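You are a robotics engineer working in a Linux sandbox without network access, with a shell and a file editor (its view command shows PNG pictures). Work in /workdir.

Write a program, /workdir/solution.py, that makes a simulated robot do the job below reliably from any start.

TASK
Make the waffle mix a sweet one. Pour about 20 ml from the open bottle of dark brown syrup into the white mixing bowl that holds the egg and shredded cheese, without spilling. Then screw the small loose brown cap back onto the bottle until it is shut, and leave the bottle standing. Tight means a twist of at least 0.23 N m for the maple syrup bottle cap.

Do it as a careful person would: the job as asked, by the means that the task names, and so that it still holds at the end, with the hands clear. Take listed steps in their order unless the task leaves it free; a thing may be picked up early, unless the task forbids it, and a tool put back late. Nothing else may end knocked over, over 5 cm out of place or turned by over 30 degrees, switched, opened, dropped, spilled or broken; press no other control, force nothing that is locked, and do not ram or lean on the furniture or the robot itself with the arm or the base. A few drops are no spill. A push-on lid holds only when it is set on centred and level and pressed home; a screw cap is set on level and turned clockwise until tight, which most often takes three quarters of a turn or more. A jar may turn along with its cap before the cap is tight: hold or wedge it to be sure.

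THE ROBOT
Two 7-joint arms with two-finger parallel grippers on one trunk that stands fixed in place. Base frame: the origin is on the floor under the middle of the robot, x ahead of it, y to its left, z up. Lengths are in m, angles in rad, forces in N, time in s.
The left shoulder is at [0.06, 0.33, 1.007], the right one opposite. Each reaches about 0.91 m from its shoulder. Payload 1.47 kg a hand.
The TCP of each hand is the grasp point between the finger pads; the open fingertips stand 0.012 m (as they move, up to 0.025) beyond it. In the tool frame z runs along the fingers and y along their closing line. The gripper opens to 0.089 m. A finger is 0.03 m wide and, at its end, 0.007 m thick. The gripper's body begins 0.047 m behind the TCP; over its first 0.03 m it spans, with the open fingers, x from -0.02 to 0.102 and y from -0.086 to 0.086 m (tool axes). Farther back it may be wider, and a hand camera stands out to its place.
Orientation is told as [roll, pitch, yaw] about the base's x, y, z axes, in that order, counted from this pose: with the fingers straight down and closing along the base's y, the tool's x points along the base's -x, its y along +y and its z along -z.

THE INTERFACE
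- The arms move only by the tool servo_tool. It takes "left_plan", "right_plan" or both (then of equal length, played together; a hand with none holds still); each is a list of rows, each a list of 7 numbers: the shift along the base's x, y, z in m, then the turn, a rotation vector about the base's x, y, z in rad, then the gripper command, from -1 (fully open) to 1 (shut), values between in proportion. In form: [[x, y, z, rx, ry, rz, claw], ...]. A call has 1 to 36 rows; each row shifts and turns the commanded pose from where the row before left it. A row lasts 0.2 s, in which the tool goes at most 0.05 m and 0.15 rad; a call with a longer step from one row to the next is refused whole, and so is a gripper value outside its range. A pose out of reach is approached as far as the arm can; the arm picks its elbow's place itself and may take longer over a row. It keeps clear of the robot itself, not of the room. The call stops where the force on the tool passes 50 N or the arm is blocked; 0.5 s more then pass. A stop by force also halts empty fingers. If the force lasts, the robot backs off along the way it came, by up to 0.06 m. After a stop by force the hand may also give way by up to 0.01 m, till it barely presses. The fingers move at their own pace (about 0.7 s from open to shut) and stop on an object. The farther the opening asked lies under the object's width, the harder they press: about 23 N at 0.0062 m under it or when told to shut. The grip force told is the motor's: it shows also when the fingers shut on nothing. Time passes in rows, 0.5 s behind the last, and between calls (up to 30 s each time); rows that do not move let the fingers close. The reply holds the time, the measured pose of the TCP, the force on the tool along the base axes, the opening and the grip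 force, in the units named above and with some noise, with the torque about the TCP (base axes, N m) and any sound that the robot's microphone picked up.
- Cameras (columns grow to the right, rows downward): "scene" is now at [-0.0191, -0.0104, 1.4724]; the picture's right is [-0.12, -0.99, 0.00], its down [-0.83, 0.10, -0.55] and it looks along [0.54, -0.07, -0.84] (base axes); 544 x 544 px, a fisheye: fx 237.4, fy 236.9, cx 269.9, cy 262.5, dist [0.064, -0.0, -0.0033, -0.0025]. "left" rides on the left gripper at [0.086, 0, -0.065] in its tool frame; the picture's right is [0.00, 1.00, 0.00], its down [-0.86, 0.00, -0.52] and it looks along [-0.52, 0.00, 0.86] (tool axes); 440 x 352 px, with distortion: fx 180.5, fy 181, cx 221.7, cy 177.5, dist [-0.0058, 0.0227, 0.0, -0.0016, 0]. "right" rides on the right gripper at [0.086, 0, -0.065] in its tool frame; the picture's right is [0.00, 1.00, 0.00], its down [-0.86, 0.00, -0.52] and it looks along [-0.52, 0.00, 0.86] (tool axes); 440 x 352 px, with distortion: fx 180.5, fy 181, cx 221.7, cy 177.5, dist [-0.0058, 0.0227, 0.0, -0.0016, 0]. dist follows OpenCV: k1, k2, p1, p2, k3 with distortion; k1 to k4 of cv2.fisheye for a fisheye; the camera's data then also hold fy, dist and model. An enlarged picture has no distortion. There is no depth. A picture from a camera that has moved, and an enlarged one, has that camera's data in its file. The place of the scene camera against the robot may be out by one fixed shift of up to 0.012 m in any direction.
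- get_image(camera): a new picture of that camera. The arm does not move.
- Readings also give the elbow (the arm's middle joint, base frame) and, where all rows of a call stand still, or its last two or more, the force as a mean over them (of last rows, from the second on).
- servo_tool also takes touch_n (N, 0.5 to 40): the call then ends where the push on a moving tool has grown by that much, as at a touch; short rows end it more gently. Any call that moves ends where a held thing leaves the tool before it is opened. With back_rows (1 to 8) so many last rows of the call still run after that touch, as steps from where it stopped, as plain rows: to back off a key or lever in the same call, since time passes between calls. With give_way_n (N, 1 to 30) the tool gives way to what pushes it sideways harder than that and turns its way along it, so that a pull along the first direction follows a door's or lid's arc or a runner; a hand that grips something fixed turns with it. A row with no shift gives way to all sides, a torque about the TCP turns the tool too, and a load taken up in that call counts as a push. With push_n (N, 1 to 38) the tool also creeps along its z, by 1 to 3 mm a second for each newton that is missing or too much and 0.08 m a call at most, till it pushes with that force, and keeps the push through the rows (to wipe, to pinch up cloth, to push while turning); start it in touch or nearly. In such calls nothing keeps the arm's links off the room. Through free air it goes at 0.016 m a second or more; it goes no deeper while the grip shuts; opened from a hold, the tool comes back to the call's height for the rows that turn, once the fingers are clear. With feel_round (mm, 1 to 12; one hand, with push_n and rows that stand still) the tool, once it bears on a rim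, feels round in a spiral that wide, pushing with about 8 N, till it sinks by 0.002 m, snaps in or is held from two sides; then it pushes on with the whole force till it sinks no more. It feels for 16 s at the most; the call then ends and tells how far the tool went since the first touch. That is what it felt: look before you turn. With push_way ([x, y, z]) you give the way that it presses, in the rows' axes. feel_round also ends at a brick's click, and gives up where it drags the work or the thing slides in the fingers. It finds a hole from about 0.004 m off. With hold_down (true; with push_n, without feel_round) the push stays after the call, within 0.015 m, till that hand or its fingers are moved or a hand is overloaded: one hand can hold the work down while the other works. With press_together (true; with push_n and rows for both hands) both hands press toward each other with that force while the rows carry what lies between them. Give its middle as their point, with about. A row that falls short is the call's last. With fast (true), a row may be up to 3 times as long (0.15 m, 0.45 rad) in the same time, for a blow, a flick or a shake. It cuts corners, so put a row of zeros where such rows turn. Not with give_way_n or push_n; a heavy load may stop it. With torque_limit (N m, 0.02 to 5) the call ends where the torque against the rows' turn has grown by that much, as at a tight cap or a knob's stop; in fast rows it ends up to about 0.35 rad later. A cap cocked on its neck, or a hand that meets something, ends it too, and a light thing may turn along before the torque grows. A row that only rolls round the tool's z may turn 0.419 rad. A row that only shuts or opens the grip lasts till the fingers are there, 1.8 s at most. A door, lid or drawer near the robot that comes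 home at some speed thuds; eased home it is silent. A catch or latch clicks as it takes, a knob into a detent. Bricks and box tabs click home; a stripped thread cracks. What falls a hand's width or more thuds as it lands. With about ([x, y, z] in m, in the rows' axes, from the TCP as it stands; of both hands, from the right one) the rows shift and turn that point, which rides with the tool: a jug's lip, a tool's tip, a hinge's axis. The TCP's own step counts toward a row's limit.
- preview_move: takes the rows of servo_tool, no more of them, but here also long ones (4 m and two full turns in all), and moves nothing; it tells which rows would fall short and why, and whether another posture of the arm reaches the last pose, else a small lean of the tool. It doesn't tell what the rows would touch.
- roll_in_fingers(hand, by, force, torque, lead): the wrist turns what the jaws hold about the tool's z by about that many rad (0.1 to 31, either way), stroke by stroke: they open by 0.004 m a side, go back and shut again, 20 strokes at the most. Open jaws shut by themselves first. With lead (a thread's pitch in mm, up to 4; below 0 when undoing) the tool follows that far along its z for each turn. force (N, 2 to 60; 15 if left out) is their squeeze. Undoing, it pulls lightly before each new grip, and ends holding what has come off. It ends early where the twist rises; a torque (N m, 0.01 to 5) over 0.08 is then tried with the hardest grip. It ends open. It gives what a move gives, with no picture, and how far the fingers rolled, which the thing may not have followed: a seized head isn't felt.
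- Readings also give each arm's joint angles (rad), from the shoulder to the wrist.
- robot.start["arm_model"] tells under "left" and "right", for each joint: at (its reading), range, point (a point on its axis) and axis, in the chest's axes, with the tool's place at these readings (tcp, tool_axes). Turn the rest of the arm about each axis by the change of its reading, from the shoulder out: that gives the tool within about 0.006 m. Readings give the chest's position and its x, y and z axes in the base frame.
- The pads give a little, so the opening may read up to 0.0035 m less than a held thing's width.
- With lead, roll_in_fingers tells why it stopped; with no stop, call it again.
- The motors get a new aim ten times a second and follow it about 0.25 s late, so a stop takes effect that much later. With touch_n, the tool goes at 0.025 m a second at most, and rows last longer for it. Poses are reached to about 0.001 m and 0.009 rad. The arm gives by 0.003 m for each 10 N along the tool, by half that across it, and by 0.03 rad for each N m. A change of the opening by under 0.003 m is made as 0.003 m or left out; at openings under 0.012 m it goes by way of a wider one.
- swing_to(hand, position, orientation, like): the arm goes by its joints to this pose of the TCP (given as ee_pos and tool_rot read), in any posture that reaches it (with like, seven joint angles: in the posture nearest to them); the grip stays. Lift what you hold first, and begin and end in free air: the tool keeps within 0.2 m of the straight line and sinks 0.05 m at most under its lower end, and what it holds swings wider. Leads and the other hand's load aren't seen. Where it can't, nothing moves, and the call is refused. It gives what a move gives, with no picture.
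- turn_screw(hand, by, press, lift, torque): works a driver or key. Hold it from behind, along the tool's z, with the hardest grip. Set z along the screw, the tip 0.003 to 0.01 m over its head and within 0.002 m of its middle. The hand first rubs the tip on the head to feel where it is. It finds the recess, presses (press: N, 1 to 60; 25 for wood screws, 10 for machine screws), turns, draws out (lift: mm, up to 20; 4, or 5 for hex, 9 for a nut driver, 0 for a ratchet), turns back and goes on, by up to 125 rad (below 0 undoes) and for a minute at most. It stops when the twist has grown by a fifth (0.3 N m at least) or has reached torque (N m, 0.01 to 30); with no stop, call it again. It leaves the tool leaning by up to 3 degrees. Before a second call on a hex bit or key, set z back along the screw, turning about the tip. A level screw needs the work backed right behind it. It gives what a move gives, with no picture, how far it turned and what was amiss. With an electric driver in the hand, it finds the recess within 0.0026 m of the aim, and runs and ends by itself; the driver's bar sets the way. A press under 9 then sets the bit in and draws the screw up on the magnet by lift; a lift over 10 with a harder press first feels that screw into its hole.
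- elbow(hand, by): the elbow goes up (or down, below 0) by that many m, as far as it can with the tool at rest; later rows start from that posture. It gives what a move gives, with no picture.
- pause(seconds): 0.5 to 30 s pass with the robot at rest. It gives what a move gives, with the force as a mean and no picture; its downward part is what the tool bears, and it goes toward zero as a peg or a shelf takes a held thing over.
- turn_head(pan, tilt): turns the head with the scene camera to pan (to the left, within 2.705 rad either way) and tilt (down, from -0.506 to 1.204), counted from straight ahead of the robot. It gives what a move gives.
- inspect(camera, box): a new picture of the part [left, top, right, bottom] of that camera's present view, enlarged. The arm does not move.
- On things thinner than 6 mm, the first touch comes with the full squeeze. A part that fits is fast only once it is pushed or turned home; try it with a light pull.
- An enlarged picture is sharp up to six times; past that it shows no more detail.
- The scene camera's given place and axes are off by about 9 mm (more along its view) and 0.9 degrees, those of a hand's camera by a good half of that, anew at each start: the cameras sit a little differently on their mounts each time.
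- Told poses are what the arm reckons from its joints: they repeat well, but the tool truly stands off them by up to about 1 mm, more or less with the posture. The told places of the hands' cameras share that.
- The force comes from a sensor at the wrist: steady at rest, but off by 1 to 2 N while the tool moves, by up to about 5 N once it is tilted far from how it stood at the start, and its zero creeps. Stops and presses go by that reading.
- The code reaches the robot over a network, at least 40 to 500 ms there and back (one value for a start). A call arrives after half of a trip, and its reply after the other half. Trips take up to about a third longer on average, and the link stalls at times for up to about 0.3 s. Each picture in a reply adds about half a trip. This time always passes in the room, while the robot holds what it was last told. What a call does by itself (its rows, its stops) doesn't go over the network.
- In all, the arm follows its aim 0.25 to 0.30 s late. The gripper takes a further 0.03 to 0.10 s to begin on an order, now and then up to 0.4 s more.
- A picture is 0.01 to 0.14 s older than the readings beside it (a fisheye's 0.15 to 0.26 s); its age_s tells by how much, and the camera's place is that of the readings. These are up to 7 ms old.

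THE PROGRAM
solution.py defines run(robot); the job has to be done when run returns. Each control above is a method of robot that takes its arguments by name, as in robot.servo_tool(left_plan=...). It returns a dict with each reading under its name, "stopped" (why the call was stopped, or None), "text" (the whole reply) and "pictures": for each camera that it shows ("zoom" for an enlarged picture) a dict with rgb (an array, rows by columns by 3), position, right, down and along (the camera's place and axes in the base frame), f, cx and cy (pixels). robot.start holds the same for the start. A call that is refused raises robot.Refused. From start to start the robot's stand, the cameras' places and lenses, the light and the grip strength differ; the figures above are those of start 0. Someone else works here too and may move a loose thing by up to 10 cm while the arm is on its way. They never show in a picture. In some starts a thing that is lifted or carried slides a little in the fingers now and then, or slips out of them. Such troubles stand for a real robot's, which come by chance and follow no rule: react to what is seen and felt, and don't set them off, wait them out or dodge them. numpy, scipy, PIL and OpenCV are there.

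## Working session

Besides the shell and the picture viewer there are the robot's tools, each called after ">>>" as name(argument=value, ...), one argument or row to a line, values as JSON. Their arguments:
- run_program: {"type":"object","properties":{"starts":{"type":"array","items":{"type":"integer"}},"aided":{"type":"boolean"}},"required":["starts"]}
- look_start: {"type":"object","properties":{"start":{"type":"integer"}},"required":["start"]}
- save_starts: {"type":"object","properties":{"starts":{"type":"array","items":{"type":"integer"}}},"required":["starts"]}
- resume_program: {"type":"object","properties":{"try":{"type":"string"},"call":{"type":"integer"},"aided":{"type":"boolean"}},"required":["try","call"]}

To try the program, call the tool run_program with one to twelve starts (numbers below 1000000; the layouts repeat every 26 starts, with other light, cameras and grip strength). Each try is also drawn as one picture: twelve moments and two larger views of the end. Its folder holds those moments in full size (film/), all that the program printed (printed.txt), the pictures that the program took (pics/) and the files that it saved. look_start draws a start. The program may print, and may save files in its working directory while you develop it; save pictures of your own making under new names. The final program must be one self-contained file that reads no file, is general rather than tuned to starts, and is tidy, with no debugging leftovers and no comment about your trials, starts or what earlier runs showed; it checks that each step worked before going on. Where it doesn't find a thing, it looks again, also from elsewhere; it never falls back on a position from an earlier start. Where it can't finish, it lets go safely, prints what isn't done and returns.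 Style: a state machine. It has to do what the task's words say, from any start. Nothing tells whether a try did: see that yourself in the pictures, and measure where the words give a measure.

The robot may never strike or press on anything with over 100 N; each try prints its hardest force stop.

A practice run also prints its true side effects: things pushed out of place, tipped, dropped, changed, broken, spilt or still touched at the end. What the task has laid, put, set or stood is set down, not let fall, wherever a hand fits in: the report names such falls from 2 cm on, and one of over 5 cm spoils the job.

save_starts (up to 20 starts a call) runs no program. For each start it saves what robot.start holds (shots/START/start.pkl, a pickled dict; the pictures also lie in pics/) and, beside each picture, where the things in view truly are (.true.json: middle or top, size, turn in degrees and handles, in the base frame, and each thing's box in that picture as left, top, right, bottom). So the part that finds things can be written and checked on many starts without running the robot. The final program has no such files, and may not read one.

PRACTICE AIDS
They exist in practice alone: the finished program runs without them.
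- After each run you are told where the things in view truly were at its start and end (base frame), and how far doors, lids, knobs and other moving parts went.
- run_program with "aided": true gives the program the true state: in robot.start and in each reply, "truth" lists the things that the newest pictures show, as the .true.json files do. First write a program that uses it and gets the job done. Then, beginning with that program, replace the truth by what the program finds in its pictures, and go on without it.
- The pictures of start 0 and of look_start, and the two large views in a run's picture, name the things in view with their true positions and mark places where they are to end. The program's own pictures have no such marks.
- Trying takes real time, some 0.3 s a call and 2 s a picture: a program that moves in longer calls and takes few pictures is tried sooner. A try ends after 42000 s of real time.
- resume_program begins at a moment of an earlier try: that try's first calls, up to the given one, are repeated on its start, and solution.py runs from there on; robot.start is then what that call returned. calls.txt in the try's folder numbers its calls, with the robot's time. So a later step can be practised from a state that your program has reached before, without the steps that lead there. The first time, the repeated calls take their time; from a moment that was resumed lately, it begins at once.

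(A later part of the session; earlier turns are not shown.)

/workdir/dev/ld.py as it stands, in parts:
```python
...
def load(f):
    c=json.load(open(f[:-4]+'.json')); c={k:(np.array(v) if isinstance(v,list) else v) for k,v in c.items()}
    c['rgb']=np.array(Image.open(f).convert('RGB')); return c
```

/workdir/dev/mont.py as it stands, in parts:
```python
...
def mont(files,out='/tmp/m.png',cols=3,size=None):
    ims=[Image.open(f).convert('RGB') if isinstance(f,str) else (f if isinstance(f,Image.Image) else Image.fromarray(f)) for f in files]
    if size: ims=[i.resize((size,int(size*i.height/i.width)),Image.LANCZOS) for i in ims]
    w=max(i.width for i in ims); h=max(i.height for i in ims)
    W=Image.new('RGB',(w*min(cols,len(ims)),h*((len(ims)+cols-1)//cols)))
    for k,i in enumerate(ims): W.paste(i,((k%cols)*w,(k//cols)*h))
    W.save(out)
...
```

>>> run_program(
  starts=[1,2,3,4,5,6,7,8],
  aided=true,
)

```text
start 1: the program ran to its end; ended at 106 s after 69 calls; force stops 0; side effects: syrup is still touched; picture: runs/011_start1/film.png
truly, at the start (base frame, m): maple syrup bottle middle [0.7, -0.13, 1.016], turned -90.0 degrees; white mixing bowl middle [0.665, 0.019, 0.961], turned -90.0 degrees; steel fork middle [0.602, -0.203, 0.942], turned 74.0 degrees
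truly, at the end (base frame, m): maple syrup bottle middle [0.561, 0.144, 1.017], turned -75.0 degrees; white mixing bowl middle [0.665, 0.019, 0.961], turned -90.0 degrees; maple syrup bottle cap middle [0.562, 0.144, 1.094], turned 21.0 degrees; mini waffle maker middle [0.82, 0.074, 0.964], turned -56.0 degrees; wooden chopping board middle [0.721, -0.066, 0.924], turned -90.0 degrees; waffle maker lid middle [0.91, 0.135, 1.044], turned to 114.0 degrees (shut 0.0, open 114.0); third counter drawer middle [0.758, 0.325, 0.758], slid to 0.0 (shut 0.0, open 0.38); steel spoon middle [0.773, -0.199, 0.942], turned 12.0 degrees; fourth counter drawer middle [0.758, -0.124, 0.758], slid to 0.0 (shut 0.0, open 0.38); shredded cheese bag middle [0.962, -0.056, 1.027]
truly, parts that move: waffle maker lid turns from 0 (shut) to 114 (open) degrees: 114 at the start, 114 to 114 on the way, 114 at the end; third counter drawer slides from 0 (shut) to 380 (open) mm: 0 at the start, 0 to 0 on the way, 0 at the end; fourth counter drawer slides from 0 (shut) to 380 (open) mm: 0 at the start, 0 to 0 on the way, 0 at the end; waffle maker switch slides from 0 (shut) to 12 (open) mm: 0 at the start, 0 to 0 on the way, 0 at the end

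near [ 0.7   -0.13   1.016] [0.665 0.019 0.961]
at 21.4 [0.7, -0.13, 1.016] 0 in tool [1.4 0.1 1.6] 0.0889
grip 23.3 [0.7, -0.13, 1.017] 0 in tool [2.4 0.1 2. ] 0.0537
weight 2.73
lift 32.3 [0.7, -0.13, 1.057] 0 in tool [2.4 0.  2.6] 0.0537
tilt 37.2 [0.668, -0.074, 1.056] 60 in tool [2.1 0.3 2.4] 0.0537
bowl [0.665 0.019 0.961]
back 42.2 [0.7, -0.13, 1.057] 0 in tool [1.6 0.2 2.1] 0.0537
stopped stopped in row 13 (right hand): the force on the tool changed by as much as was asked; the commanded pose now lies on the row's line, as far along as the tool got
near [ 0.7   -0.13   1.016] [0.665 0.019 0.961]
cap [0.63  0.15  0.942]
cap [0.63  0.15  0.942]
cap [0.63  0.15  0.942]
stopped stopped in row 11 (left hand): the force on the tool changed by as much as was asked; the commanded pose now lies on the row's line, as far along as the tool got
cgrip 56.6 [0.63, 0.15, 0.942] 0 in tool [-0.7 -0.2 20.2] 0.0279
clift 57.8 [0.63, 0.15, 1.002] 1 in tool [-0.5  0.1 19.1] 0.0279
cwait 60.1 [0.546, 0.263, 1.126] 0 in tool [-1.1  0.  20.4] 0.0279
over 69.2 [0.564, 0.145, 1.092] 0 in tool [ 2.8 -0.3  2.8] 0.0537
stopped stopped in row 10 (right hand): the force on the tool changed by as much as was asked; the commanded pose now lies on the row's line, as far along as the tool got
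spot 77.0 [0.566, 0.144, 1.016] 0 in tool [1.9 0.3 3.5] 0.0537
hover 79.1 [0.568, 0.1461, 1.1354] [0.001, 0.0, -1.175] F [-0.3, 0.1, -0.1] T [0.0, -0.06, 0.0] op 0.0279 27.7 q [0.091, 0.284, 0.335, 1.21, -0.093, 1.66, 2.372] None
hover 79.1 [0.568, 0.145, 1.115] 0 in tool [-1.  -0.4 20.4] 0.0279
offset [2. 1.] [1.69978271 2.2084024  0.        ]
touch [0.5677, 0.1462, 1.1273] 81.5
>> ['time_s: 88.3', 'the left tool went since the first touch: [-0.0026, -0.0001, -0.0101]', 'stopped in row 5 (left hand): it sank and bears again, or is held from two sides; the commanded pose is now the measured one']
seated 88.3 [0.565, 0.145, 1.097] 0 in tool [-0.8 -0.1 20.1] 0.0279
seated 88.3 [0.565, 0.145, 1.017] 0 in tool [ 3.1 -0.1  3.4] 0.0537
>> ['time_s: 105.8', 'fingers rolled: 4.398', 'strokes: 3', 'stopped: the twist at the wrist rose to the torque asked for']
 105.8 [0.564, 0.147, 1.1146] [0.002, 0.001, 1.299] F [-0.3, -0.1, 0.0] T [0.02, -0.05, 0.02] op 0.0425 0.1 q [-0.15, 0.276, 0.621, 1.321, -0.157, 1.593, -1.393] the twist at the wrist rose to the torque asked for
done 105.8 [0.562, 0.144, 1.094] 0 in tool [ 3.4  1.1 20.6] 0.0425
done 105.8 [0.561, 0.144, 1.017] 0 in tool [ 2.8 -0.1 -0.5] 0.0532

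start 2: the program ran to its end; ended at 110 s after 69 calls; force stops 0; side effects: syrup is still touched; picture: runs/011_start2/film.png
truly, at the start (base frame, m): maple syrup bottle middle [0.75, -0.13, 1.016], turned -90.0 degrees; white mixing bowl middle [0.715, 0.019, 0.961], turned -90.0 degrees
truly, at the end (base frame, m): maple syrup bottle middle [0.616, 0.144, 1.017], turned -60.0 degrees; white mixing bowl middle [0.715, 0.019, 0.961], turned -90.0 degrees; maple syrup bottle cap middle [0.616, 0.143, 1.094], turned 23.0 degrees; mini waffle maker middle [0.87, 0.074, 0.964], turned -56.0 degrees; wooden chopping board middle [0.771, -0.066, 0.924], turned -90.0 degrees; waffle maker lid middle [0.96, 0.135, 1.044], turned to 114.0 degrees (shut 0.0, open 114.0); third counter drawer middle [0.808, 0.326, 0.758], slid to 0.0 (shut 0.0, open 0.38); steel spoon middle [0.823, -0.199, 0.942], turned 12.0 degrees; fourth counter drawer middle [0.808, -0.124, 0.758], slid to 0.0 (shut 0.0, open 0.38); shredded cheese bag middle [1.012, -0.056, 1.027]
truly, parts that move: waffle maker lid turns from 0 (shut) to 114 (open) degrees: 114 at the start, 114 to 114 on the way, 114 at the end; third counter drawer slides from 0 (shut) to 380 (open) mm: 0 at the start, 0 to 0 on the way, 0 at the end; waffle maker switch slides from 0 (shut) to 12 (open) mm: 0 at the start, 0 to 0 on the way, 0 at the end; fourth counter drawer slides from 0 (shut) to 380 (open) mm: 0 at the start, 0 to 0 on the way, 0 at the end
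[0.715 0.019 0.961]
at 23.3 [0.75, -0.13, 1.016] 0 in tool [ 1.7 -0.1  1.3] 0.0887
grip 25.3 [0.75, -0.131, 1.017] 0 in tool [2.7 1.  2. ] 0.054
weight -2.46
lift 35.1 [0.749, -0.13, 1.016] 0 in tool [-39.5   0.5   0.7] 0.054
tilt 40.4 [0.714, -0.112, 1.034] 59 in tool [-40.3   0.7   1.2] 0.0543
bowl [0.715 0.019 0.961]
back 45.6 [0.749, -0.131, 1.017] 1 in tool [-38.3   0.6   1.1] 0.0543
stopped stopped in row 3 (right hand): the force on the tool changed by as much as was asked; the commanded pose now lies on the row's line, as far along as the tool got
near [ 0.748 -0.13   1.016] [0.715 0.019 0.961]
cap [0.68  0.15  0.942]
cap [0.68  0.15  0.942]
cap [0.68  0.15  0.942]
stopped stopped in row 11 (left hand): the force on the tool changed by as much as was asked; the commanded pose now lies on the row's line, as far along as the tool got
cgrip 60.1 [0.68, 0.15, 0.942] 0 in tool [ 0.5 -0.5 19.7] 0.0279
clift 61.7 [0.68, 0.15, 1.001] 0 in tool [ 0.1 -0.1 19.3] 0.0279
cwait 64.0 [0.594, 0.264, 1.129] 1 in tool [ 0.6 -0.4 16.2] 0.0279
over 73.4 [0.615, 0.143, 1.089] 0 in tool [-0.6  1.4  1. ] 0.054
stopped stopped in row 9 (right hand): the force on the tool changed by as much as was asked; the commanded pose now lies on the row's line, as far along as the tool got
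spot 81.3 [0.616, 0.143, 1.017] 0 in tool [2.9 1.2 3.1] 0.054
hover 83.7 [0.6177, 0.1426, 1.1353] [0.0, -0.003, -1.173] F [-0.3, 0.1, 0.3] T [-0.03, -0.05, 0.0] op 0.0279 27.9 q [0.209, 0.539, 0.22, 0.822, -0.112, 1.789, 2.342] None
hover 83.7 [0.617, 0.143, 1.118] 1 in tool [ 0.7 -0.5 17.3] 0.0279
offset [ 1. -1.] [ 1.85477925 -0.43662258  0.        ]
touch [0.6175, 0.1429, 1.1239] 86.8
>> ['time_s: 92.5', 'the left tool went since the first touch: [-0.0013, -0.0006, -0.0101]', 'stopped in row 5 (left hand): it sank and bears again, or is held from two sides; the commanded pose is now the measured one']
seated 92.5 [0.615, 0.143, 1.097] 1 in tool [ 0.7 -0.4 16.7] 0.0279
seated 92.5 [0.616, 0.144, 1.017] 1 in tool [2.8 0.8 3.9] 0.054
>> ['time_s: 109.7', 'fingers rolled: 4.416', 'strokes: 3', 'stopped: the twist at the wrist rose to the torque asked for']
 109.7 [0.6157, 0.1433, 1.111] [0.007, -0.009, 1.452] F [-0.6, -0.1, 0.7] T [0.01, -0.11, 0.01] op 0.0424 0.1 q [-0.035, 0.534, 0.625, 0.976, -0.311, 1.721, -1.213] the twist at the wrist rose to the torque asked for
done 109.7 [0.616, 0.143, 1.094] 0 in tool [ 0.4 -0.5 17. ] 0.0424
done 109.7 [0.616, 0.144, 1.017] 0 in tool [2.9 0.8 3.9] 0.0536

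start 3: the program ran to its end; ended at 121 s after 68 calls; force stops 0; side effects: syrup is still touched; picture: runs/011_start3/film.png
truly, at the start (base frame, m): maple syrup bottle middle [0.75, -0.08, 1.016], turned -90.0 degrees; white mixing bowl middle [0.715, 0.069, 0.961], turned -90.0 degrees; steel fork middle [0.652, -0.153, 0.942], turned 74.0 degrees
truly, at the end (base frame, m): maple syrup bottle middle [0.616, 0.194, 1.016], turned -69.0 degrees; white mixing bowl middle [0.715, 0.069, 0.961], turned -90.0 degrees; maple syrup bottle cap middle [0.616, 0.194, 1.095], turned -42.0 degrees; mini waffle maker middle [0.87, 0.124, 0.964], turned -56.0 degrees; wooden chopping board middle [0.771, -0.016, 0.924], turned -90.0 degrees; waffle maker lid middle [0.96, 0.185, 1.044], turned to 114.0 degrees (shut 0.0, open 114.0); steel fork middle [0.652, -0.153, 0.942], turned 74.0 degrees; third counter drawer middle [0.808, 0.376, 0.758], slid to 0.0 (shut 0.0, open 0.38); steel spoon middle [0.823, -0.149, 0.942], turned 12.0 degrees; fourth counter drawer middle [0.808, -0.074, 0.758], slid to 0.0 (shut 0.0, open 0.38); shredded cheese bag middle [1.012, -0.006, 1.027]
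truly, parts that move: waffle maker lid turns from 0 (shut) to 114 (open) degrees: 114 at the start, 114 to 114 on the way, 114 at the end; third counter drawer slides from 0 (shut) to 380 (open) mm: 0 at the start, 0 to 0 on the way, 0 at the end; waffle maker switch slides from 0 (shut) to 12 (open) mm: 0 at the start, 0 to 0 on the way, 0 at the end; fourth counter drawer slides from 0 (shut) to 380 (open) mm: 0 at the start, 0 to 0 on the way, 0 at the end
089 0.1 q [-0.262, -0.297, 0.134, 1.665, 0.042, 1.773, 1.447] None
start [ 0.75  -0.08   1.016] [0.715 0.069 0.961]
 15.2 [0.6249, 0.2398, 1.1202] [-0.002, 0.0, -1.571] F [0.1, -0.3, -0.1] T [0.03, 0.02, 0.0] op 0.089 0.0 q [-0.04, 0.417, 0.302, 1.065, -0.12, 1.677, 1.794] None
far [ 0.75  -0.08   1.016] [0.715 0.069 0.961]
near [ 0.75  -0.08   1.016] [0.715 0.069 0.961]
at 21.1 [0.75, -0.08, 1.016] 0 in tool [1.3 0.  2.3] 0.089
grip 22.9 [0.75, -0.08, 1.017] 0 in tool [2.5 0.2 2.4] 0.0541
weight 2.51
lift 31.7 [0.75, -0.08, 1.056] 0 in tool [ 1.5 -0.1  2.5] 0.0541
tilt 36.5 [0.722, -0.024, 1.055] 60 in tool [ 2.3 -0.2  2.6] 0.0541
bowl [0.715 0.069 0.961]
back 41.3 [0.75, -0.079, 1.057] 0 in tool [ 1.7 -0.1  2.6] 0.0541
stopped stopped in row 13 (right hand): the force on the tool changed by as much as was asked; the commanded pose now lies on the row's line, as far along as the tool got
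near [ 0.75  -0.08   1.016] [0.715 0.069 0.961]
cap [0.68  0.2   0.942]
cap [0.68  0.2   0.942]
cap [0.68  0.2   0.942]
stopped stopped in row 12 (left hand): the force on the tool changed by as much as was asked; the commanded pose now lies on the row's line, as far along as the tool got
cgrip 55.2 [0.68, 0.2, 0.942] 0 in tool [-0.4 -0.1 19. ] 0.0282
clift 56.4 [0.68, 0.199, 1.002] 1 in tool [-0.3  0.3 18.6] 0.0282
cwait 58.5 [0.595, 0.315, 1.127] 0 in tool [-0.  -0.3 17.9] 0.0282
over 67.8 [0.616, 0.194, 1.092] 0 in tool [3.  0.2 2.6] 0.0541
stopped stopped in row 10 (right hand): the force on the tool changed by as much as was asked; the commanded pose now lies on the row's line, as far along as the tool got
spot 75.2 [0.616, 0.194, 1.016] 0 in tool [1.6 0.1 3.8] 0.0541
hover 77.0 [0.6187, 0.1932, 1.1351] [0.005, 0.0, -1.168] F [0.4, 0.2, 0.5] T [-0.03, 0.07, 0.0] op 0.0282 23.7 q [0.115, 0.45, 0.208, 0.962, -0.094, 1.733, 2.26] None
hover 77.0 [0.619, 0.193, 1.119] 0 in tool [-0.3  0.1 16.1] 0.0282
offset [ 3. -1.] [ 2.62432892 -0.91590661  0.        ]
touch [0.6184, 0.193, 1.1217] 79.7
seated 79.7 [0.618, 0.193, 1.107] 0 in tool [ 0.1 -0.4 14.7] 0.0282
seated 79.7 [0.616, 0.194, 1.016] 0 in tool [1.6 0.1 3.8] 0.0541
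>> ['time_s: 120.8', 'fingers rolled: 12.008', 'strokes: 5']
 120.8 [0.6172, 0.1938, 1.1169] [-0.002, -0.005, 2.538] F [0.5, -0.4, 0.3] T [0.06, 0.08, 0.0] op 0.0422 0.0 q [0.052, 0.421, 0.286, 1.068, -0.12, 1.672, -0.3] None
done 120.8 [0.616, 0.194, 1.095] 0 in tool [-1.   0.6 21.9] 0.0422
done 120.8 [0.616, 0.194, 1.016] 0 in tool [1.6 0.1 3.8] 0.0541

start 4: the program ran to its end; ended at 112 s after 69 calls; force stops 0; side effects: syrup is still touched; picture: runs/011_start4/film.png
truly, at the start (base frame, m): maple syrup bottle middle [0.7, -0.13, 1.016], turned -90.0 degrees; white mixing bowl middle [0.665, 0.019, 0.961], turned -90.0 degrees; maple syrup bottle cap middle [0.63, 0.15, 0.942], turned -90.0 degrees; steel fork middle [0.602, -0.203, 0.942], turned 74.0 degrees
truly, at the end (base frame, m): maple syrup bottle middle [0.566, 0.145, 1.017], turned -65.0 degrees; white mixing bowl middle [0.665, 0.019, 0.961], turned -90.0 degrees; maple syrup bottle cap middle [0.566, 0.145, 1.094], turned 26.0 degrees; mini waffle maker middle [0.82, 0.074, 0.964], turned -56.0 degrees; wooden chopping board middle [0.721, -0.066, 0.924], turned -90.0 degrees; waffle maker lid middle [0.91, 0.135, 1.044], turned to 114.0 degrees (shut 0.0, open 114.0); steel fork middle [0.602, -0.203, 0.942], turned 74.0 degrees; third counter drawer middle [0.758, 0.326, 0.758], slid to 0.0 (shut 0.0, open 0.38); steel spoon middle [0.773, -0.199, 0.942], turned 12.0 degrees; fourth counter drawer middle [0.758, -0.124, 0.758], slid to 0.0 (shut 0.0, open 0.38); shredded cheese bag middle [0.962, -0.056, 1.027]
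truly, parts that move: waffle maker lid turns from 0 (shut) to 114 (open) degrees: 114 at the start, 114 to 114 on the way, 114 at the end; third counter drawer slides from 0 (shut) to 380 (open) mm: 0 at the start, 0 to 0 on the way, 0 at the end; waffle maker switch slides from 0 (shut) to 12 (open) mm: 0 at the start, 0 to 0 on the way, 0 at the end; fourth counter drawer slides from 0 (shut) to 380 (open) mm: 0 at the start, 0 to 0 on the way, 0 at the end
.016] [0.665 0.019 0.961]
at 22.6 [0.7, -0.13, 1.016] 0 in tool [1.  0.3 2. ] 0.0887
grip 24.7 [0.7, -0.129, 1.016] 0 in tool [ 2.  -1.   1.9] 0.054
weight 2.93
lift 33.9 [0.7, -0.129, 1.057] 0 in tool [ 2.9 -1.1  2.1] 0.054
tilt 39.1 [0.667, -0.073, 1.056] 60 in tool [ 2.6 -0.3  2.1] 0.054
bowl [0.665 0.019 0.961]
back 44.2 [0.701, -0.129, 1.056] 0 in tool [ 2.3 -0.8  2. ] 0.054
stopped stopped in row 13 (right hand): the force on the tool changed by as much as was asked; the commanded pose now lies on the row's line, as far along as the tool got
near [ 0.7   -0.13   1.016] [0.665 0.019 0.961]
cap [0.63  0.15  0.942]
cap [0.63  0.15  0.942]
cap [0.63  0.15  0.942]
stopped stopped in row 11 (left hand): the force on the tool changed by as much as was asked; the commanded pose now lies on the row's line, as far along as the tool got
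cgrip 60.4 [0.63, 0.15, 0.943] 0 in tool [ 0.5 -0.2 18.8] 0.0279
clift 62.0 [0.631, 0.149, 1.003] 1 in tool [-0.3  0.4 17.8] 0.0279
cwait 64.3 [0.544, 0.265, 1.127] 1 in tool [ 0.8  0.  17.8] 0.0279
over 73.7 [0.565, 0.145, 1.091] 0 in tool [ 2.4 -0.6  2.2] 0.054
stopped stopped in row 11 (right hand): the force on the tool changed by as much as was asked; the commanded pose now lies on the row's line, as far along as the tool got
spot 81.9 [0.566, 0.145, 1.016] 0 in tool [ 1.7 -0.3  3.8] 0.054
hover 84.5 [0.5625, 0.1433, 1.1355] [0.0, -0.004, -1.172] F [-0.3, 0.0, -0.2] T [0.01, -0.05, 0.0] op 0.0279 27.8 q [0.093, 0.265, 0.335, 1.236, -0.086, 1.653, 2.381] None
hover 84.5 [0.562, 0.144, 1.117] 1 in tool [ 0.9 -0.2 18.5] 0.0279
offset [-4. -1.] [-3.02781612 -1.7723721   0.        ]
touch [0.5635, 0.1433, 1.1256] 87.3
>> ['time_s: 94.6', 'the left tool went since the first touch: [0.0034, 0.0017, -0.0099]', 'stopped in row 5 (left hand): it sank and bears again, or is held from two sides; the commanded pose is now the measured one']
seated 94.6 [0.566, 0.145, 1.097] 0 in tool [ 0.2 -0.4 19.1] 0.0279
seated 94.6 [0.566, 0.145, 1.017] 0 in tool [ 2.7 -0.4  3.7] 0.054
>> ['time_s: 111.9', 'fingers rolled: 4.398', 'strokes: 3', 'stopped: the twist at the wrist rose to the torque asked for']
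 111.9 [0.5662, 0.1451, 1.1134] [0.003, 0.005, 1.456] F [-0.1, -0.2, 0.0] T [0.04, -0.01, 0.0] op 0.0424 0.2 q [-0.143, 0.286, 0.62, 1.312, -0.159, 1.595, -1.232] the twist at the wrist rose to the torque asked for
done 111.9 [0.566, 0.145, 1.094] 0 in tool [ 0.   0.1 19.4] 0.0424
done 111.9 [0.566, 0.145, 1.017] 0 in tool [ 2.8 -0.6  3.7] 0.054

start 5: the program ran to its end; ended at 107 s after 69 calls; force stops 0; side effects: syrup is still touched; picture: runs/011_start5/film.png
truly, at the start (base frame, m): maple syrup bottle middle [0.75, -0.13, 1.016], turned -90.0 degrees; white mixing bowl middle [0.715, 0.019, 0.961], turned -90.0 degrees; maple syrup bottle cap middle [0.68, 0.15, 0.942], turned -90.0 degrees
truly, at the end (base frame, m): maple syrup bottle middle [0.617, 0.144, 1.017], turned -65.0 degrees; white mixing bowl middle [0.715, 0.019, 0.961], turned -90.0 degrees; maple syrup bottle cap middle [0.617, 0.144, 1.094], turned 25.0 degrees; mini waffle maker middle [0.87, 0.074, 0.964], turned -56.0 degrees; wooden chopping board middle [0.771, -0.066, 0.924], turned -90.0 degrees; waffle maker lid middle [0.96, 0.135, 1.044], turned to 114.0 degrees (shut 0.0, open 114.0); steel fork middle [0.652, -0.203, 0.942], turned 74.0 degrees; third counter drawer middle [0.808, 0.325, 0.758], slid to 0.0 (shut 0.0, open 0.38); steel spoon middle [0.823, -0.199, 0.942], turned 12.0 degrees; fourth counter drawer middle [0.808, -0.124, 0.758], slid to 0.0 (shut 0.0, open 0.38); shredded cheese bag middle [1.012, -0.056, 1.027]
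truly, parts that move: waffle maker lid turns from 0 (shut) to 114 (open) degrees: 114 at the start, 114 to 114 on the way, 114 at the end; third counter drawer slides from 0 (shut) to 380 (open) mm: 0 at the start, 0 to 0 on the way, 0 at the end; waffle maker switch slides from 0 (shut) to 12 (open) mm: 0 at the start, 0 to 0 on the way, 0 at the end; fourth counter drawer slides from 0 (shut) to 380 (open) mm: 0 at the start, 0 to 0 on the way, 0 at the end
.715 0.019 0.961]
at 22.9 [0.75, -0.13, 1.016] 0 in tool [2.7 0.6 1.5] 0.0888
grip 24.7 [0.75, -0.13, 1.016] 0 in tool [2.7 0.6 1.9] 0.0541
weight 2.9099999999999997
lift 33.5 [0.75, -0.13, 1.056] 0 in tool [2.9 0.4 1.8] 0.0541
tilt 38.3 [0.715, -0.074, 1.056] 60 in tool [ 2.6 -0.3  1.7] 0.0541
bowl [0.715 0.019 0.961]
back 43.0 [0.75, -0.129, 1.057] 0 in tool [ 3.3 -0.1  2.1] 0.0541
stopped stopped in row 12 (right hand): the force on the tool changed by as much as was asked; the commanded pose now lies on the row's line, as far along as the tool got
near [ 0.75  -0.13   1.016] [0.715 0.019 0.961]
cap [0.68  0.15  0.942]
cap [0.68  0.15  0.942]
cap [0.68  0.15  0.942]
stopped stopped in row 11 (left hand): the force on the tool changed by as much as was asked; the commanded pose now lies on the row's line, as far along as the tool got
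cgrip 58.0 [0.68, 0.15, 0.943] 0 in tool [-0.1 -0.1 18.2] 0.0281
clift 59.5 [0.68, 0.15, 1.003] 0 in tool [-0.   0.  18.4] 0.0281
cwait 61.7 [0.595, 0.264, 1.127] 0 in tool [-0.3 -0.7 18.3] 0.0281
over 71.4 [0.616, 0.145, 1.093] 0 in tool [ 2.7 -0.   2.9] 0.0541
stopped stopped in row 10 (right hand): the force on the tool changed by as much as was asked; the commanded pose now lies on the row's line, as far along as the tool got
spot 78.7 [0.616, 0.144, 1.017] 0 in tool [2.6 0.1 3.5] 0.0541
hover 80.5 [0.6186, 0.1416, 1.1359] [0.005, -0.003, -1.171] F [-0.4, 0.2, -0.3] T [-0.01, -0.05, 0.0] op 0.0281 27.5 q [0.194, 0.545, 0.255, 0.817, -0.136, 1.789, 2.354] None
hover 80.5 [0.619, 0.141, 1.117] 0 in tool [-0.7  0.  18.9] 0.0281
offset [ 3. -2.] [ 2.74035228 -2.22120668  0.        ]
touch [0.6183, 0.1421, 1.1256] 82.8
>> ['time_s: 89.9', 'the left tool went since the first touch: [-0.0012, 0.0025, -0.0101]', 'stopped in row 5 (left hand): it sank and bears again, or is held from two sides; the commanded pose is now the measured one']
seated 89.9 [0.617, 0.144, 1.097] 0 in tool [-0.5 -0.  18.6] 0.0281
seated 89.9 [0.617, 0.144, 1.017] 0 in tool [2.4 0.1 3.7] 0.0541
>> ['time_s: 106.7', 'fingers rolled: 4.398', 'strokes: 3', 'stopped: the twist at the wrist rose to the torque asked for']
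 106.7 [0.6169, 0.144, 1.1127] [0.002, 0.009, 1.447] F [0.4, -0.1, -0.4] T [0.03, 0.05, 0.01] op 0.0422 0.0 q [-0.065, 0.534, 0.66, 0.983, -0.312, 1.712, -1.218] the twist at the wrist rose to the torque asked for
done 106.7 [0.617, 0.144, 1.094] 0 in tool [-0.2 -0.1 18.7] 0.0422
done 106.7 [0.617, 0.144, 1.017] 0 in tool [2.5 0.  3.7] 0.0541

start 6: the program ran to its end; ended at 129 s after 69 calls; force stops 1, the hardest at 51 N; side effects: bowl was pushed out of place; syrup is still touched; picture: runs/011_start6/film.png
truly, at the start (base frame, m): maple syrup bottle middle [0.75, -0.08, 1.016], turned -90.0 degrees; white mixing bowl middle [0.715, 0.069, 0.961], turned -90.0 degrees
truly, at the end (base frame, m): maple syrup bottle middle [0.615, 0.193, 1.017], turned -77.0 degrees; white mixing bowl middle [0.715, 0.24, 0.961], turned -179.0 degrees; maple syrup bottle cap middle [0.615, 0.193, 1.094], turned 22.0 degrees; waffle maker switch middle [0.822, 0.069, 0.952], slid to 0.0 (shut 0.0, open 0.012); mini waffle maker middle [0.87, 0.124, 0.964], turned -56.0 degrees; wooden chopping board middle [0.771, -0.016, 0.924], turned -90.0 degrees; waffle maker lid middle [0.96, 0.185, 1.044], turned to 114.0 degrees (shut 0.0, open 114.0); steel fork middle [0.652, -0.153, 0.942], turned 74.0 degrees; third counter drawer middle [0.808, 0.376, 0.758], slid to 0.0 (shut 0.0, open 0.38); steel spoon middle [0.823, -0.149, 0.942], turned 12.0 degrees; fourth counter drawer middle [0.808, -0.074, 0.758], slid to 0.0 (shut 0.0, open 0.38); shredded cheese bag middle [1.012, -0.006, 1.027]
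truly, parts that move: waffle maker lid turns from 0 (shut) to 114 (open) degrees: 114 at the start, 114 to 114 on the way, 114 at the end; third counter drawer slides from 0 (shut) to 380 (open) mm: 0 at the start, 0 to 0 on the way, 0 at the end; waffle maker switch slides from 0 (shut) to 12 (open) mm: 0 at the start, 0 to 0 on the way, 0 at the end; fourth counter drawer slides from 0 (shut) to 380 (open) mm: 0 at the start, 0 to 0 on the way, 0 at the end
ol [3.2 0.4 2.3] 0.054
stopped stopped in row 12 (right hand): the force on the tool changed by as much as was asked; the commanded pose now lies on the row's line, as far along as the tool got
near [ 0.751 -0.08   1.016] [0.715 0.069 0.961]
cap [0.68  0.2   0.942]
cap [0.68  0.2   0.942]
cap [0.68  0.2   0.942]
stopped stopped in row 11 (left hand): the force on the tool changed by as much as was asked; the commanded pose now lies on the row's line, as far along as the tool got
cgrip 66.2 [0.68, 0.2, 0.942] 0 in tool [ 0.3  0.2 19.9] 0.0281
clift 67.9 [0.68, 0.2, 1.005] 1 in tool [ 0.3  0.7 16.4] 0.0281
cwait 70.5 [0.596, 0.314, 1.129] 0 in tool [-0.3  0.4 15.8] 0.0281
stopped stopped in row 5 (right hand): the held thing left the tool; the commanded pose is now the measured one
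over 81.0 [0.616, 0.191, 1.017] 0 in tool [-77.3   0.7  -0.9] 0.0233
stopped stopped in row 3 (right hand): the force on the tool passed its limit at 51 N (the readings are from after the stop); the commanded pose is now the measured one
stopped stopped in row 3 (right hand): the force on the tool changed by as much as was asked; the commanded pose now lies on the row's line, as far along as the tool got
spot 89.4 [0.615, 0.194, 1.017] 0 in tool [2.5 0.3 1.3] 0.0535
hover 92.3 [0.6116, 0.1957, 1.1351] [0.004, 0.0, -1.175] F [0.1, 0.2, -0.2] T [-0.01, 0.02, -0.01] op 0.0281 22.4 q [0.113, 0.407, 0.194, 1.026, -0.079, 1.712, 2.246] None
hover 92.3 [0.612, 0.196, 1.118] 0 in tool [ 0.1  0.4 17.1] 0.0281
offset [-3.  2.] [-3.54061954  1.25187902  0.        ]
touch [0.6114, 0.1947, 1.1242] 95.8
>> ['time_s: 110.0', 'the left tool went since the first touch: [0.0041, -0.0025, -0.0099]', 'stops so far: 1, the hardest at 51 N', 'stopped in row 5 (left hand): it sank and bears again, or is held from two sides; the commanded pose is now the measured one']
seated 110.0 [0.616, 0.193, 1.097] 1 in tool [ 0.4  0.8 17.2] 0.0281
seated 110.0 [0.615, 0.193, 1.017] 0 in tool [2.4 0.2 0.7] 0.0535
>> ['time_s: 128.2', 'stops so far: 1, the hardest at 51 N', 'fingers rolled: 4.416', 'strokes: 3', 'stopped: the twist at the wrist rose to the torque asked for']
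 128.2 [0.6154, 0.1937, 1.1117] [0.009, -0.006, 1.314] F [-0.2, 0.0, -0.3] T [0.01, -0.04, -0.01] op 0.0425 0.1 q [-0.15, 0.45, 0.599, 1.093, -0.253, 1.676, -1.449] the twist at the wrist rose to the torque asked for
done 128.2 [0.615, 0.193, 1.094] 0 in tool [ 0.9  0.  17.7] 0.0425
done 128.2 [0.615, 0.193, 1.017] 0 in tool [2.5 0.3 0.7] 0.0528

start 7: the program ran to its end; ended at 125 s after 69 calls; force stops 0; side effects: bowl was pushed out of place; syrup is still touched; picture: runs/011_start7/film.png
truly, at the start (base frame, m): maple syrup bottle middle [0.7, -0.13, 1.016], turned -90.0 degrees; white mixing bowl middle [0.665, 0.019, 0.961], turned -90.0 degrees; steel fork middle [0.602, -0.203, 0.942], turned 74.0 degrees
truly, at the end (base frame, m): maple syrup bottle middle [0.566, 0.144, 1.017], turned -78.0 degrees; white mixing bowl middle [0.666, 0.192, 0.961], turned -179.0 degrees; maple syrup bottle cap middle [0.567, 0.144, 1.094], turned -35.0 degrees; waffle maker switch middle [0.772, 0.019, 0.952], slid to 0.0 (shut 0.0, open 0.012); mini waffle maker middle [0.82, 0.074, 0.964], turned -56.0 degrees; wooden chopping board middle [0.721, -0.066, 0.924], turned -90.0 degrees; waffle maker lid middle [0.91, 0.135, 1.044], turned to 114.0 degrees (shut 0.0, open 114.0); third counter drawer middle [0.758, 0.326, 0.758], slid to 0.0 (shut 0.0, open 0.38); steel spoon middle [0.773, -0.199, 0.942], turned 12.0 degrees; fourth counter drawer middle [0.758, -0.124, 0.758], slid to 0.0 (shut 0.0, open 0.38); shredded cheese bag middle [0.962, -0.056, 1.027]
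truly, parts that move: waffle maker lid turns from 0 (shut) to 114 (open) degrees: 114 at the start, 114 to 114 on the way, 114 at the end; third counter drawer slides from 0 (shut) to 380 (open) mm: 0 at the start, 0 to 0 on the way, 0 at the end; waffle maker switch slides from 0 (shut) to 12 (open) mm: 0 at the start, 0 to 0 on the way, 0 at the end; fourth counter drawer slides from 0 (shut) to 380 (open) mm: 0 at the start, 0 to 0 on the way, 0 at the end
1] op 0.0887 0.0 q [-0.023, 0.241, 0.354, 1.314, -0.082, 1.602, 1.89] None
far [ 0.7   -0.13   1.016] [0.665 0.019 0.961]
near [ 0.7   -0.13   1.016] [0.665 0.019 0.961]
at 21.4 [0.7, -0.13, 1.016] 0 in tool [1.7 0.8 1.5] 0.0887
grip 23.2 [0.7, -0.13, 1.017] 0 in tool [2.8 0.4 1.7] 0.0541
weight 2.66
lift 32.1 [0.7, -0.13, 1.056] 0 in tool [2.1 1.2 1.7] 0.0541
tilt 37.0 [0.666, -0.076, 1.055] 60 in tool [0.4 0.5 0.8] 0.0541
bowl [0.665 0.019 0.961]
back 41.8 [0.699, -0.13, 1.056] 0 in tool [0.8 0.3 1.1] 0.0541
stopped stopped in row 12 (right hand): the force on the tool changed by as much as was asked; the commanded pose now lies on the row's line, as far along as the tool got
near [ 0.7   -0.131  1.016] [0.665 0.019 0.961]
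cap [0.63  0.15  0.942]
cap [0.63  0.15  0.942]
cap [0.63  0.15  0.942]
stopped stopped in row 11 (left hand): the force on the tool changed by as much as was asked; the commanded pose now lies on the row's line, as far along as the tool got
cgrip 56.4 [0.63, 0.15, 0.942] 0 in tool [ 0.7 -0.7 19.9] 0.0281
clift 57.8 [0.63, 0.15, 1.002] 0 in tool [ 0.9 -0.4 19.1] 0.0281
cwait 60.7 [0.545, 0.264, 1.125] 0 in tool [ 0.5 -0.5 19.4] 0.0281
over 69.8 [0.566, 0.144, 1.06] 0 in tool [-29.    0.1   1.7] 0.0536
stopped stopped in row 2 (right hand): the force on the tool changed by as much as was asked; the commanded pose now lies on the row's line, as far along as the tool got
spot 75.9 [0.566, 0.143, 1.016] 0 in tool [2.3 1.1 3.2] 0.0536
hover 78.6 [0.5646, 0.1449, 1.1354] [0.0, 0.0, -1.169] F [-0.3, 0.3, 0.0] T [-0.06, -0.03, -0.01] op 0.0281 28.0 q [0.117, 0.272, 0.302, 1.223, -0.08, 1.658, 2.374] None
hover 78.6 [0.564, 0.146, 1.116] 0 in tool [ 1.2 -0.1 19.4] 0.0281
offset [-2.  3.] [-0.7912799   1.99146564  0.        ]
touch [0.5645, 0.1453, 1.1267] 81.0
>> ['time_s: 98.3', 'the left tool went since the first touch: [0.0022, 0.0052, 0.0003]']
seated 98.3 [0.566, 0.151, 1.107] 0 in tool [ 1.  -0.3 20. ] 0.0281
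seated 98.3 [0.567, 0.143, 1.017] 1 in tool [3.  0.9 3.1] 0.0532
>> ['time_s: 125.0', 'fingers rolled: 5.69', 'strokes: 4', 'stopped: the twist at the wrist rose to the torque asked for']
 125.0 [0.5692, 0.1446, 1.1138] [-0.004, 0.014, -2.707] F [-0.2, 0.2, 0.3] T [-0.03, -0.02, -0.01] op 0.0423 0.0 q [0.099, 0.257, 0.318, 1.311, -0.093, 1.58, 0.841] the twist at the wrist rose to the torque asked for
done 125.0 [0.567, 0.144, 1.094] 1 in tool [-2.5 -0.3 19.8] 0.0423
done 125.0 [0.566, 0.144, 1.017] 1 in tool [ 3.  -0.   3.7] 0.0532

start 8: the program ran to its end; ended at 104 s after 69 calls; force stops 0; side effects: syrup is still touched; picture: runs/011_start8/film.png
truly, at the start (base frame, m): maple syrup bottle middle [0.75, -0.13, 1.016], turned -90.0 degrees; white mixing bowl middle [0.715, 0.019, 0.961], turned -90.0 degrees
truly, at the end (base frame, m): maple syrup bottle middle [0.616, 0.144, 1.016], turned -65.0 degrees; white mixing bowl middle [0.715, 0.019, 0.961], turned -90.0 degrees; maple syrup bottle cap middle [0.616, 0.144, 1.094], turned 24.0 degrees; mini waffle maker middle [0.87, 0.074, 0.964], turned -56.0 degrees; wooden chopping board middle [0.771, -0.066, 0.924], turned -90.0 degrees; waffle maker lid middle [0.96, 0.135, 1.044], turned to 114.0 degrees (shut 0.0, open 114.0); third counter drawer middle [0.808, 0.325, 0.758], slid to 0.0 (shut 0.0, open 0.38); steel spoon middle [0.823, -0.199, 0.942], turned 12.0 degrees; fourth counter drawer middle [0.808, -0.124, 0.758], slid to 0.0 (shut 0.0, open 0.38); shredded cheese bag middle [1.012, -0.056, 1.027]
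truly, parts that move: waffle maker lid turns from 0 (shut) to 114 (open) degrees: 114 at the start, 114 to 114 on the way, 114 at the end; third counter drawer slides from 0 (shut) to 380 (open) mm: 0 at the start, 0 to 0 on the way, 0 at the end; waffle maker switch slides from 0 (shut) to 12 (open) mm: 0 at the start, 0 to 0 on the way, 0 at the end; fourth counter drawer slides from 0 (shut) to 380 (open) mm: 0 at the start, 0 to 0 on the way, 0 at the end
016] [0.715 0.019 0.961]
at 20.4 [0.75, -0.13, 1.016] 0 in tool [ 2.4 -0.8  2.5] 0.0889
grip 22.2 [0.75, -0.131, 1.016] 0 in tool [2.7 0.7 3. ] 0.0539
weight 2.6799999999999997
lift 31.0 [0.751, -0.13, 1.056] 0 in tool [ 3.1 -0.4  3.4] 0.0539
tilt 35.8 [0.717, -0.074, 1.057] 60 in tool [3.  0.5 3.3] 0.0539
bowl [0.715 0.019 0.961]
back 40.6 [0.749, -0.131, 1.057] 0 in tool [3.6 0.5 3. ] 0.0539
stopped stopped in row 13 (right hand): the force on the tool changed by as much as was asked; the commanded pose now lies on the row's line, as far along as the tool got
near [ 0.751 -0.131  1.016] [0.715 0.019 0.961]
cap [0.68  0.15  0.942]
cap [0.68  0.15  0.942]
cap [0.68  0.15  0.942]
stopped stopped in row 12 (left hand): the force on the tool changed by as much as was asked; the commanded pose now lies on the row's line, as far along as the tool got
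cgrip 55.9 [0.68, 0.15, 0.942] 0 in tool [ 0.1  0.  18.6] 0.028
clift 57.0 [0.68, 0.149, 1.001] 1 in tool [-0.8  0.1 18.7] 0.028
cwait 59.1 [0.595, 0.263, 1.127] 1 in tool [-0.3 -0.1 19. ] 0.028
over 67.9 [0.614, 0.143, 1.091] 0 in tool [2.1 0.1 1.2] 0.0539
stopped stopped in row 11 (right hand): the force on the tool changed by as much as was asked; the commanded pose now lies on the row's line, as far along as the tool got
spot 75.3 [0.616, 0.144, 1.016] 0 in tool [1.6 0.7 3.2] 0.0539
hover 77.2 [0.6134, 0.1408, 1.1347] [0.005, -0.005, -1.173] F [-0.3, -0.1, -0.4] T [0.03, -0.06, 0.02] op 0.028 28.4 q [0.201, 0.501, 0.229, 0.885, -0.11, 1.758, 2.349] None
hover 77.2 [0.614, 0.141, 1.116] 1 in tool [ 0.   0.5 18.7] 0.028
offset [-2. -3.] [-2.42325984 -2.83886426  0.        ]
touch [0.6132, 0.1409, 1.126] 79.6
>> ['time_s: 86.5', 'the left tool went since the first touch: [0.0028, 0.0037, -0.0102]', 'stopped in row 5 (left hand): it sank and bears again, or is held from two sides; the commanded pose is now the measured one']
seated 86.5 [0.616, 0.144, 1.097] 0 in tool [-0.8 -0.1 19. ] 0.028
seated 86.5 [0.616, 0.144, 1.017] 0 in tool [2.6 0.6 3.2] 0.0539
>> ['time_s: 103.7', 'fingers rolled: 4.416', 'strokes: 3', 'stopped: the twist at the wrist rose to the torque asked for']
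 103.7 [0.6159, 0.143, 1.1129] [0.002, 0.01, 1.337] F [-0.7, -0.2, -0.5] T [0.05, -0.1, 0.0] op 0.0423 0.0 q [-0.063, 0.534, 0.658, 0.983, -0.309, 1.712, -1.326] the twist at the wrist rose to the torque asked for
done 103.7 [0.616, 0.144, 1.094] 0 in tool [-1.2  0.1 18.9] 0.0423
done 103.7 [0.616, 0.144, 1.016] 0 in tool [1.6 0.4 3.2] 0.0539
```

```bash
cd /workdir/runs; head -14 011_start6/printed.txt | cut -c1-150; for s in 1 2 3 4 5 6 7 8; do grep -h "^start\|^far" 011_start$s/printed.txt | tr '\n' ' '; echo; done; cat > /workdir/dev/lg.py <<'E'
import pickle,glob,numpy as np
def logs(pat):
    out={}
    for f in sorted(glob.glob(f'/workdir/runs/{pat}/log.pkl')):
        out[f.split('/')[-2]]=pickle.load(open(f,'rb'))
    return out
def get(log,tag):
    for e in log:
        if e['tag']==tag: return e
E
cd /workdir/dev; python3 - <<'E'
from lg import *; from mont import *
L=logs('011*')
ims=[]
for k,t in [('011_start2','right_grip'),('011_start2','right_lift'),('011_start2','right_tilt'),('011_start7','right_over'),('011_start1','right_near_zoom'),('011_start3','right_near_zoom'),('011_start4','right_near_zoom'),('011_start5','right_near_zoom'),('011_start1','right_far'),('011_start3','left_tilt'),('011_start4','right_hover'),('011_start5','right_hover_zoom')]:
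    ims.append(get(L[k],t)['pic']['rgb'])
mont(ims,cols=4,size=400)
E
```

```text
 5.2 [0.4194, 0.3603, 1.1999] [-0.002, -0.004, -1.573] F [0.1, 0.0, -0.1] T [0.0, 0.0, 0.0] op 0.0888 0.0 q [-0.237, -0.298, 0.113, 1.665, 0.037, 1.77
start [ 0.75  -0.08   1.016] [0.715 0.069 0.961]
 17.2 [0.625, 0.2395, 1.1206] [0.002, 0.005, -1.566] F [-0.1, 0.1, -0.1] T [-0.03, -0.02, 0.0] op 0.0888 0.2 q [-0.023, 0.412, 0.278, 1.07, -0.117, 1.
far [ 0.75  -0.08   1.016] [0.715 0.069 0.961]
near [ 0.75  -0.08   1.016] [0.715 0.069 0.961]
at 24.7 [0.75, -0.08, 1.016] 0 in tool [2.2 0.3 2.3] 0.0888
grip 27.0 [0.75, -0.08, 1.016] 0 in tool [2.4 0.5 2.1] 0.054
weight 2.9
lift 36.6 [0.75, -0.08, 1.057] 0 in tool [3.4 0.4 1.8] 0.054
tilt 42.4 [0.721, -0.024, 1.057] 60 in tool [3.2 0.3 1.8] 0.054
bowl [0.715 0.069 0.961]
back 48.0 [0.75, -0.079, 1.057] 0 in tool [3.2 0.4 2.3] 0.054
stopped stopped in row 12 (right hand): the force on the tool changed by as much as was asked; the commanded pose now lies on the row's line, as far a
near [ 0.751 -0.08   1.016] [0.715 0.069 0.961]
start [ 0.7   -0.13   1.016] [0.665 0.019 0.961] far [ 0.7   -0.13   1.016] [0.665 0.019 0.961] 
start [ 0.75  -0.13   1.016] [0.715 0.019 0.961] far [ 0.75  -0.13   1.016] [0.715 0.019 0.961] 
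start [ 0.75  -0.08   1.016] [0.715 0.069 0.961] far [ 0.75  -0.08   1.016] [0.715 0.069 0.961] 
start [ 0.7   -0.13   1.016] [0.665 0.019 0.961] far [ 0.7   -0.13   1.016] [0.665 0.019 0.961] 
start [ 0.75  -0.13   1.016] [0.715 0.019 0.961] far [ 0.75  -0.13   1.016] [0.715 0.019 0.961] 
start [ 0.75  -0.08   1.016] [0.715 0.069 0.961] far [ 0.75  -0.08   1.016] [0.715 0.069 0.961] 
start [ 0.7   -0.13   1.016] [0.665 0.019 0.961] far [ 0.7   -0.13   1.016] [0.665 0.019 0.961] 
start [ 0.75  -0.13   1.016] [0.715 0.019 0.961] far [ 0.75  -0.13   1.016] [0.715 0.019 0.961] 
```

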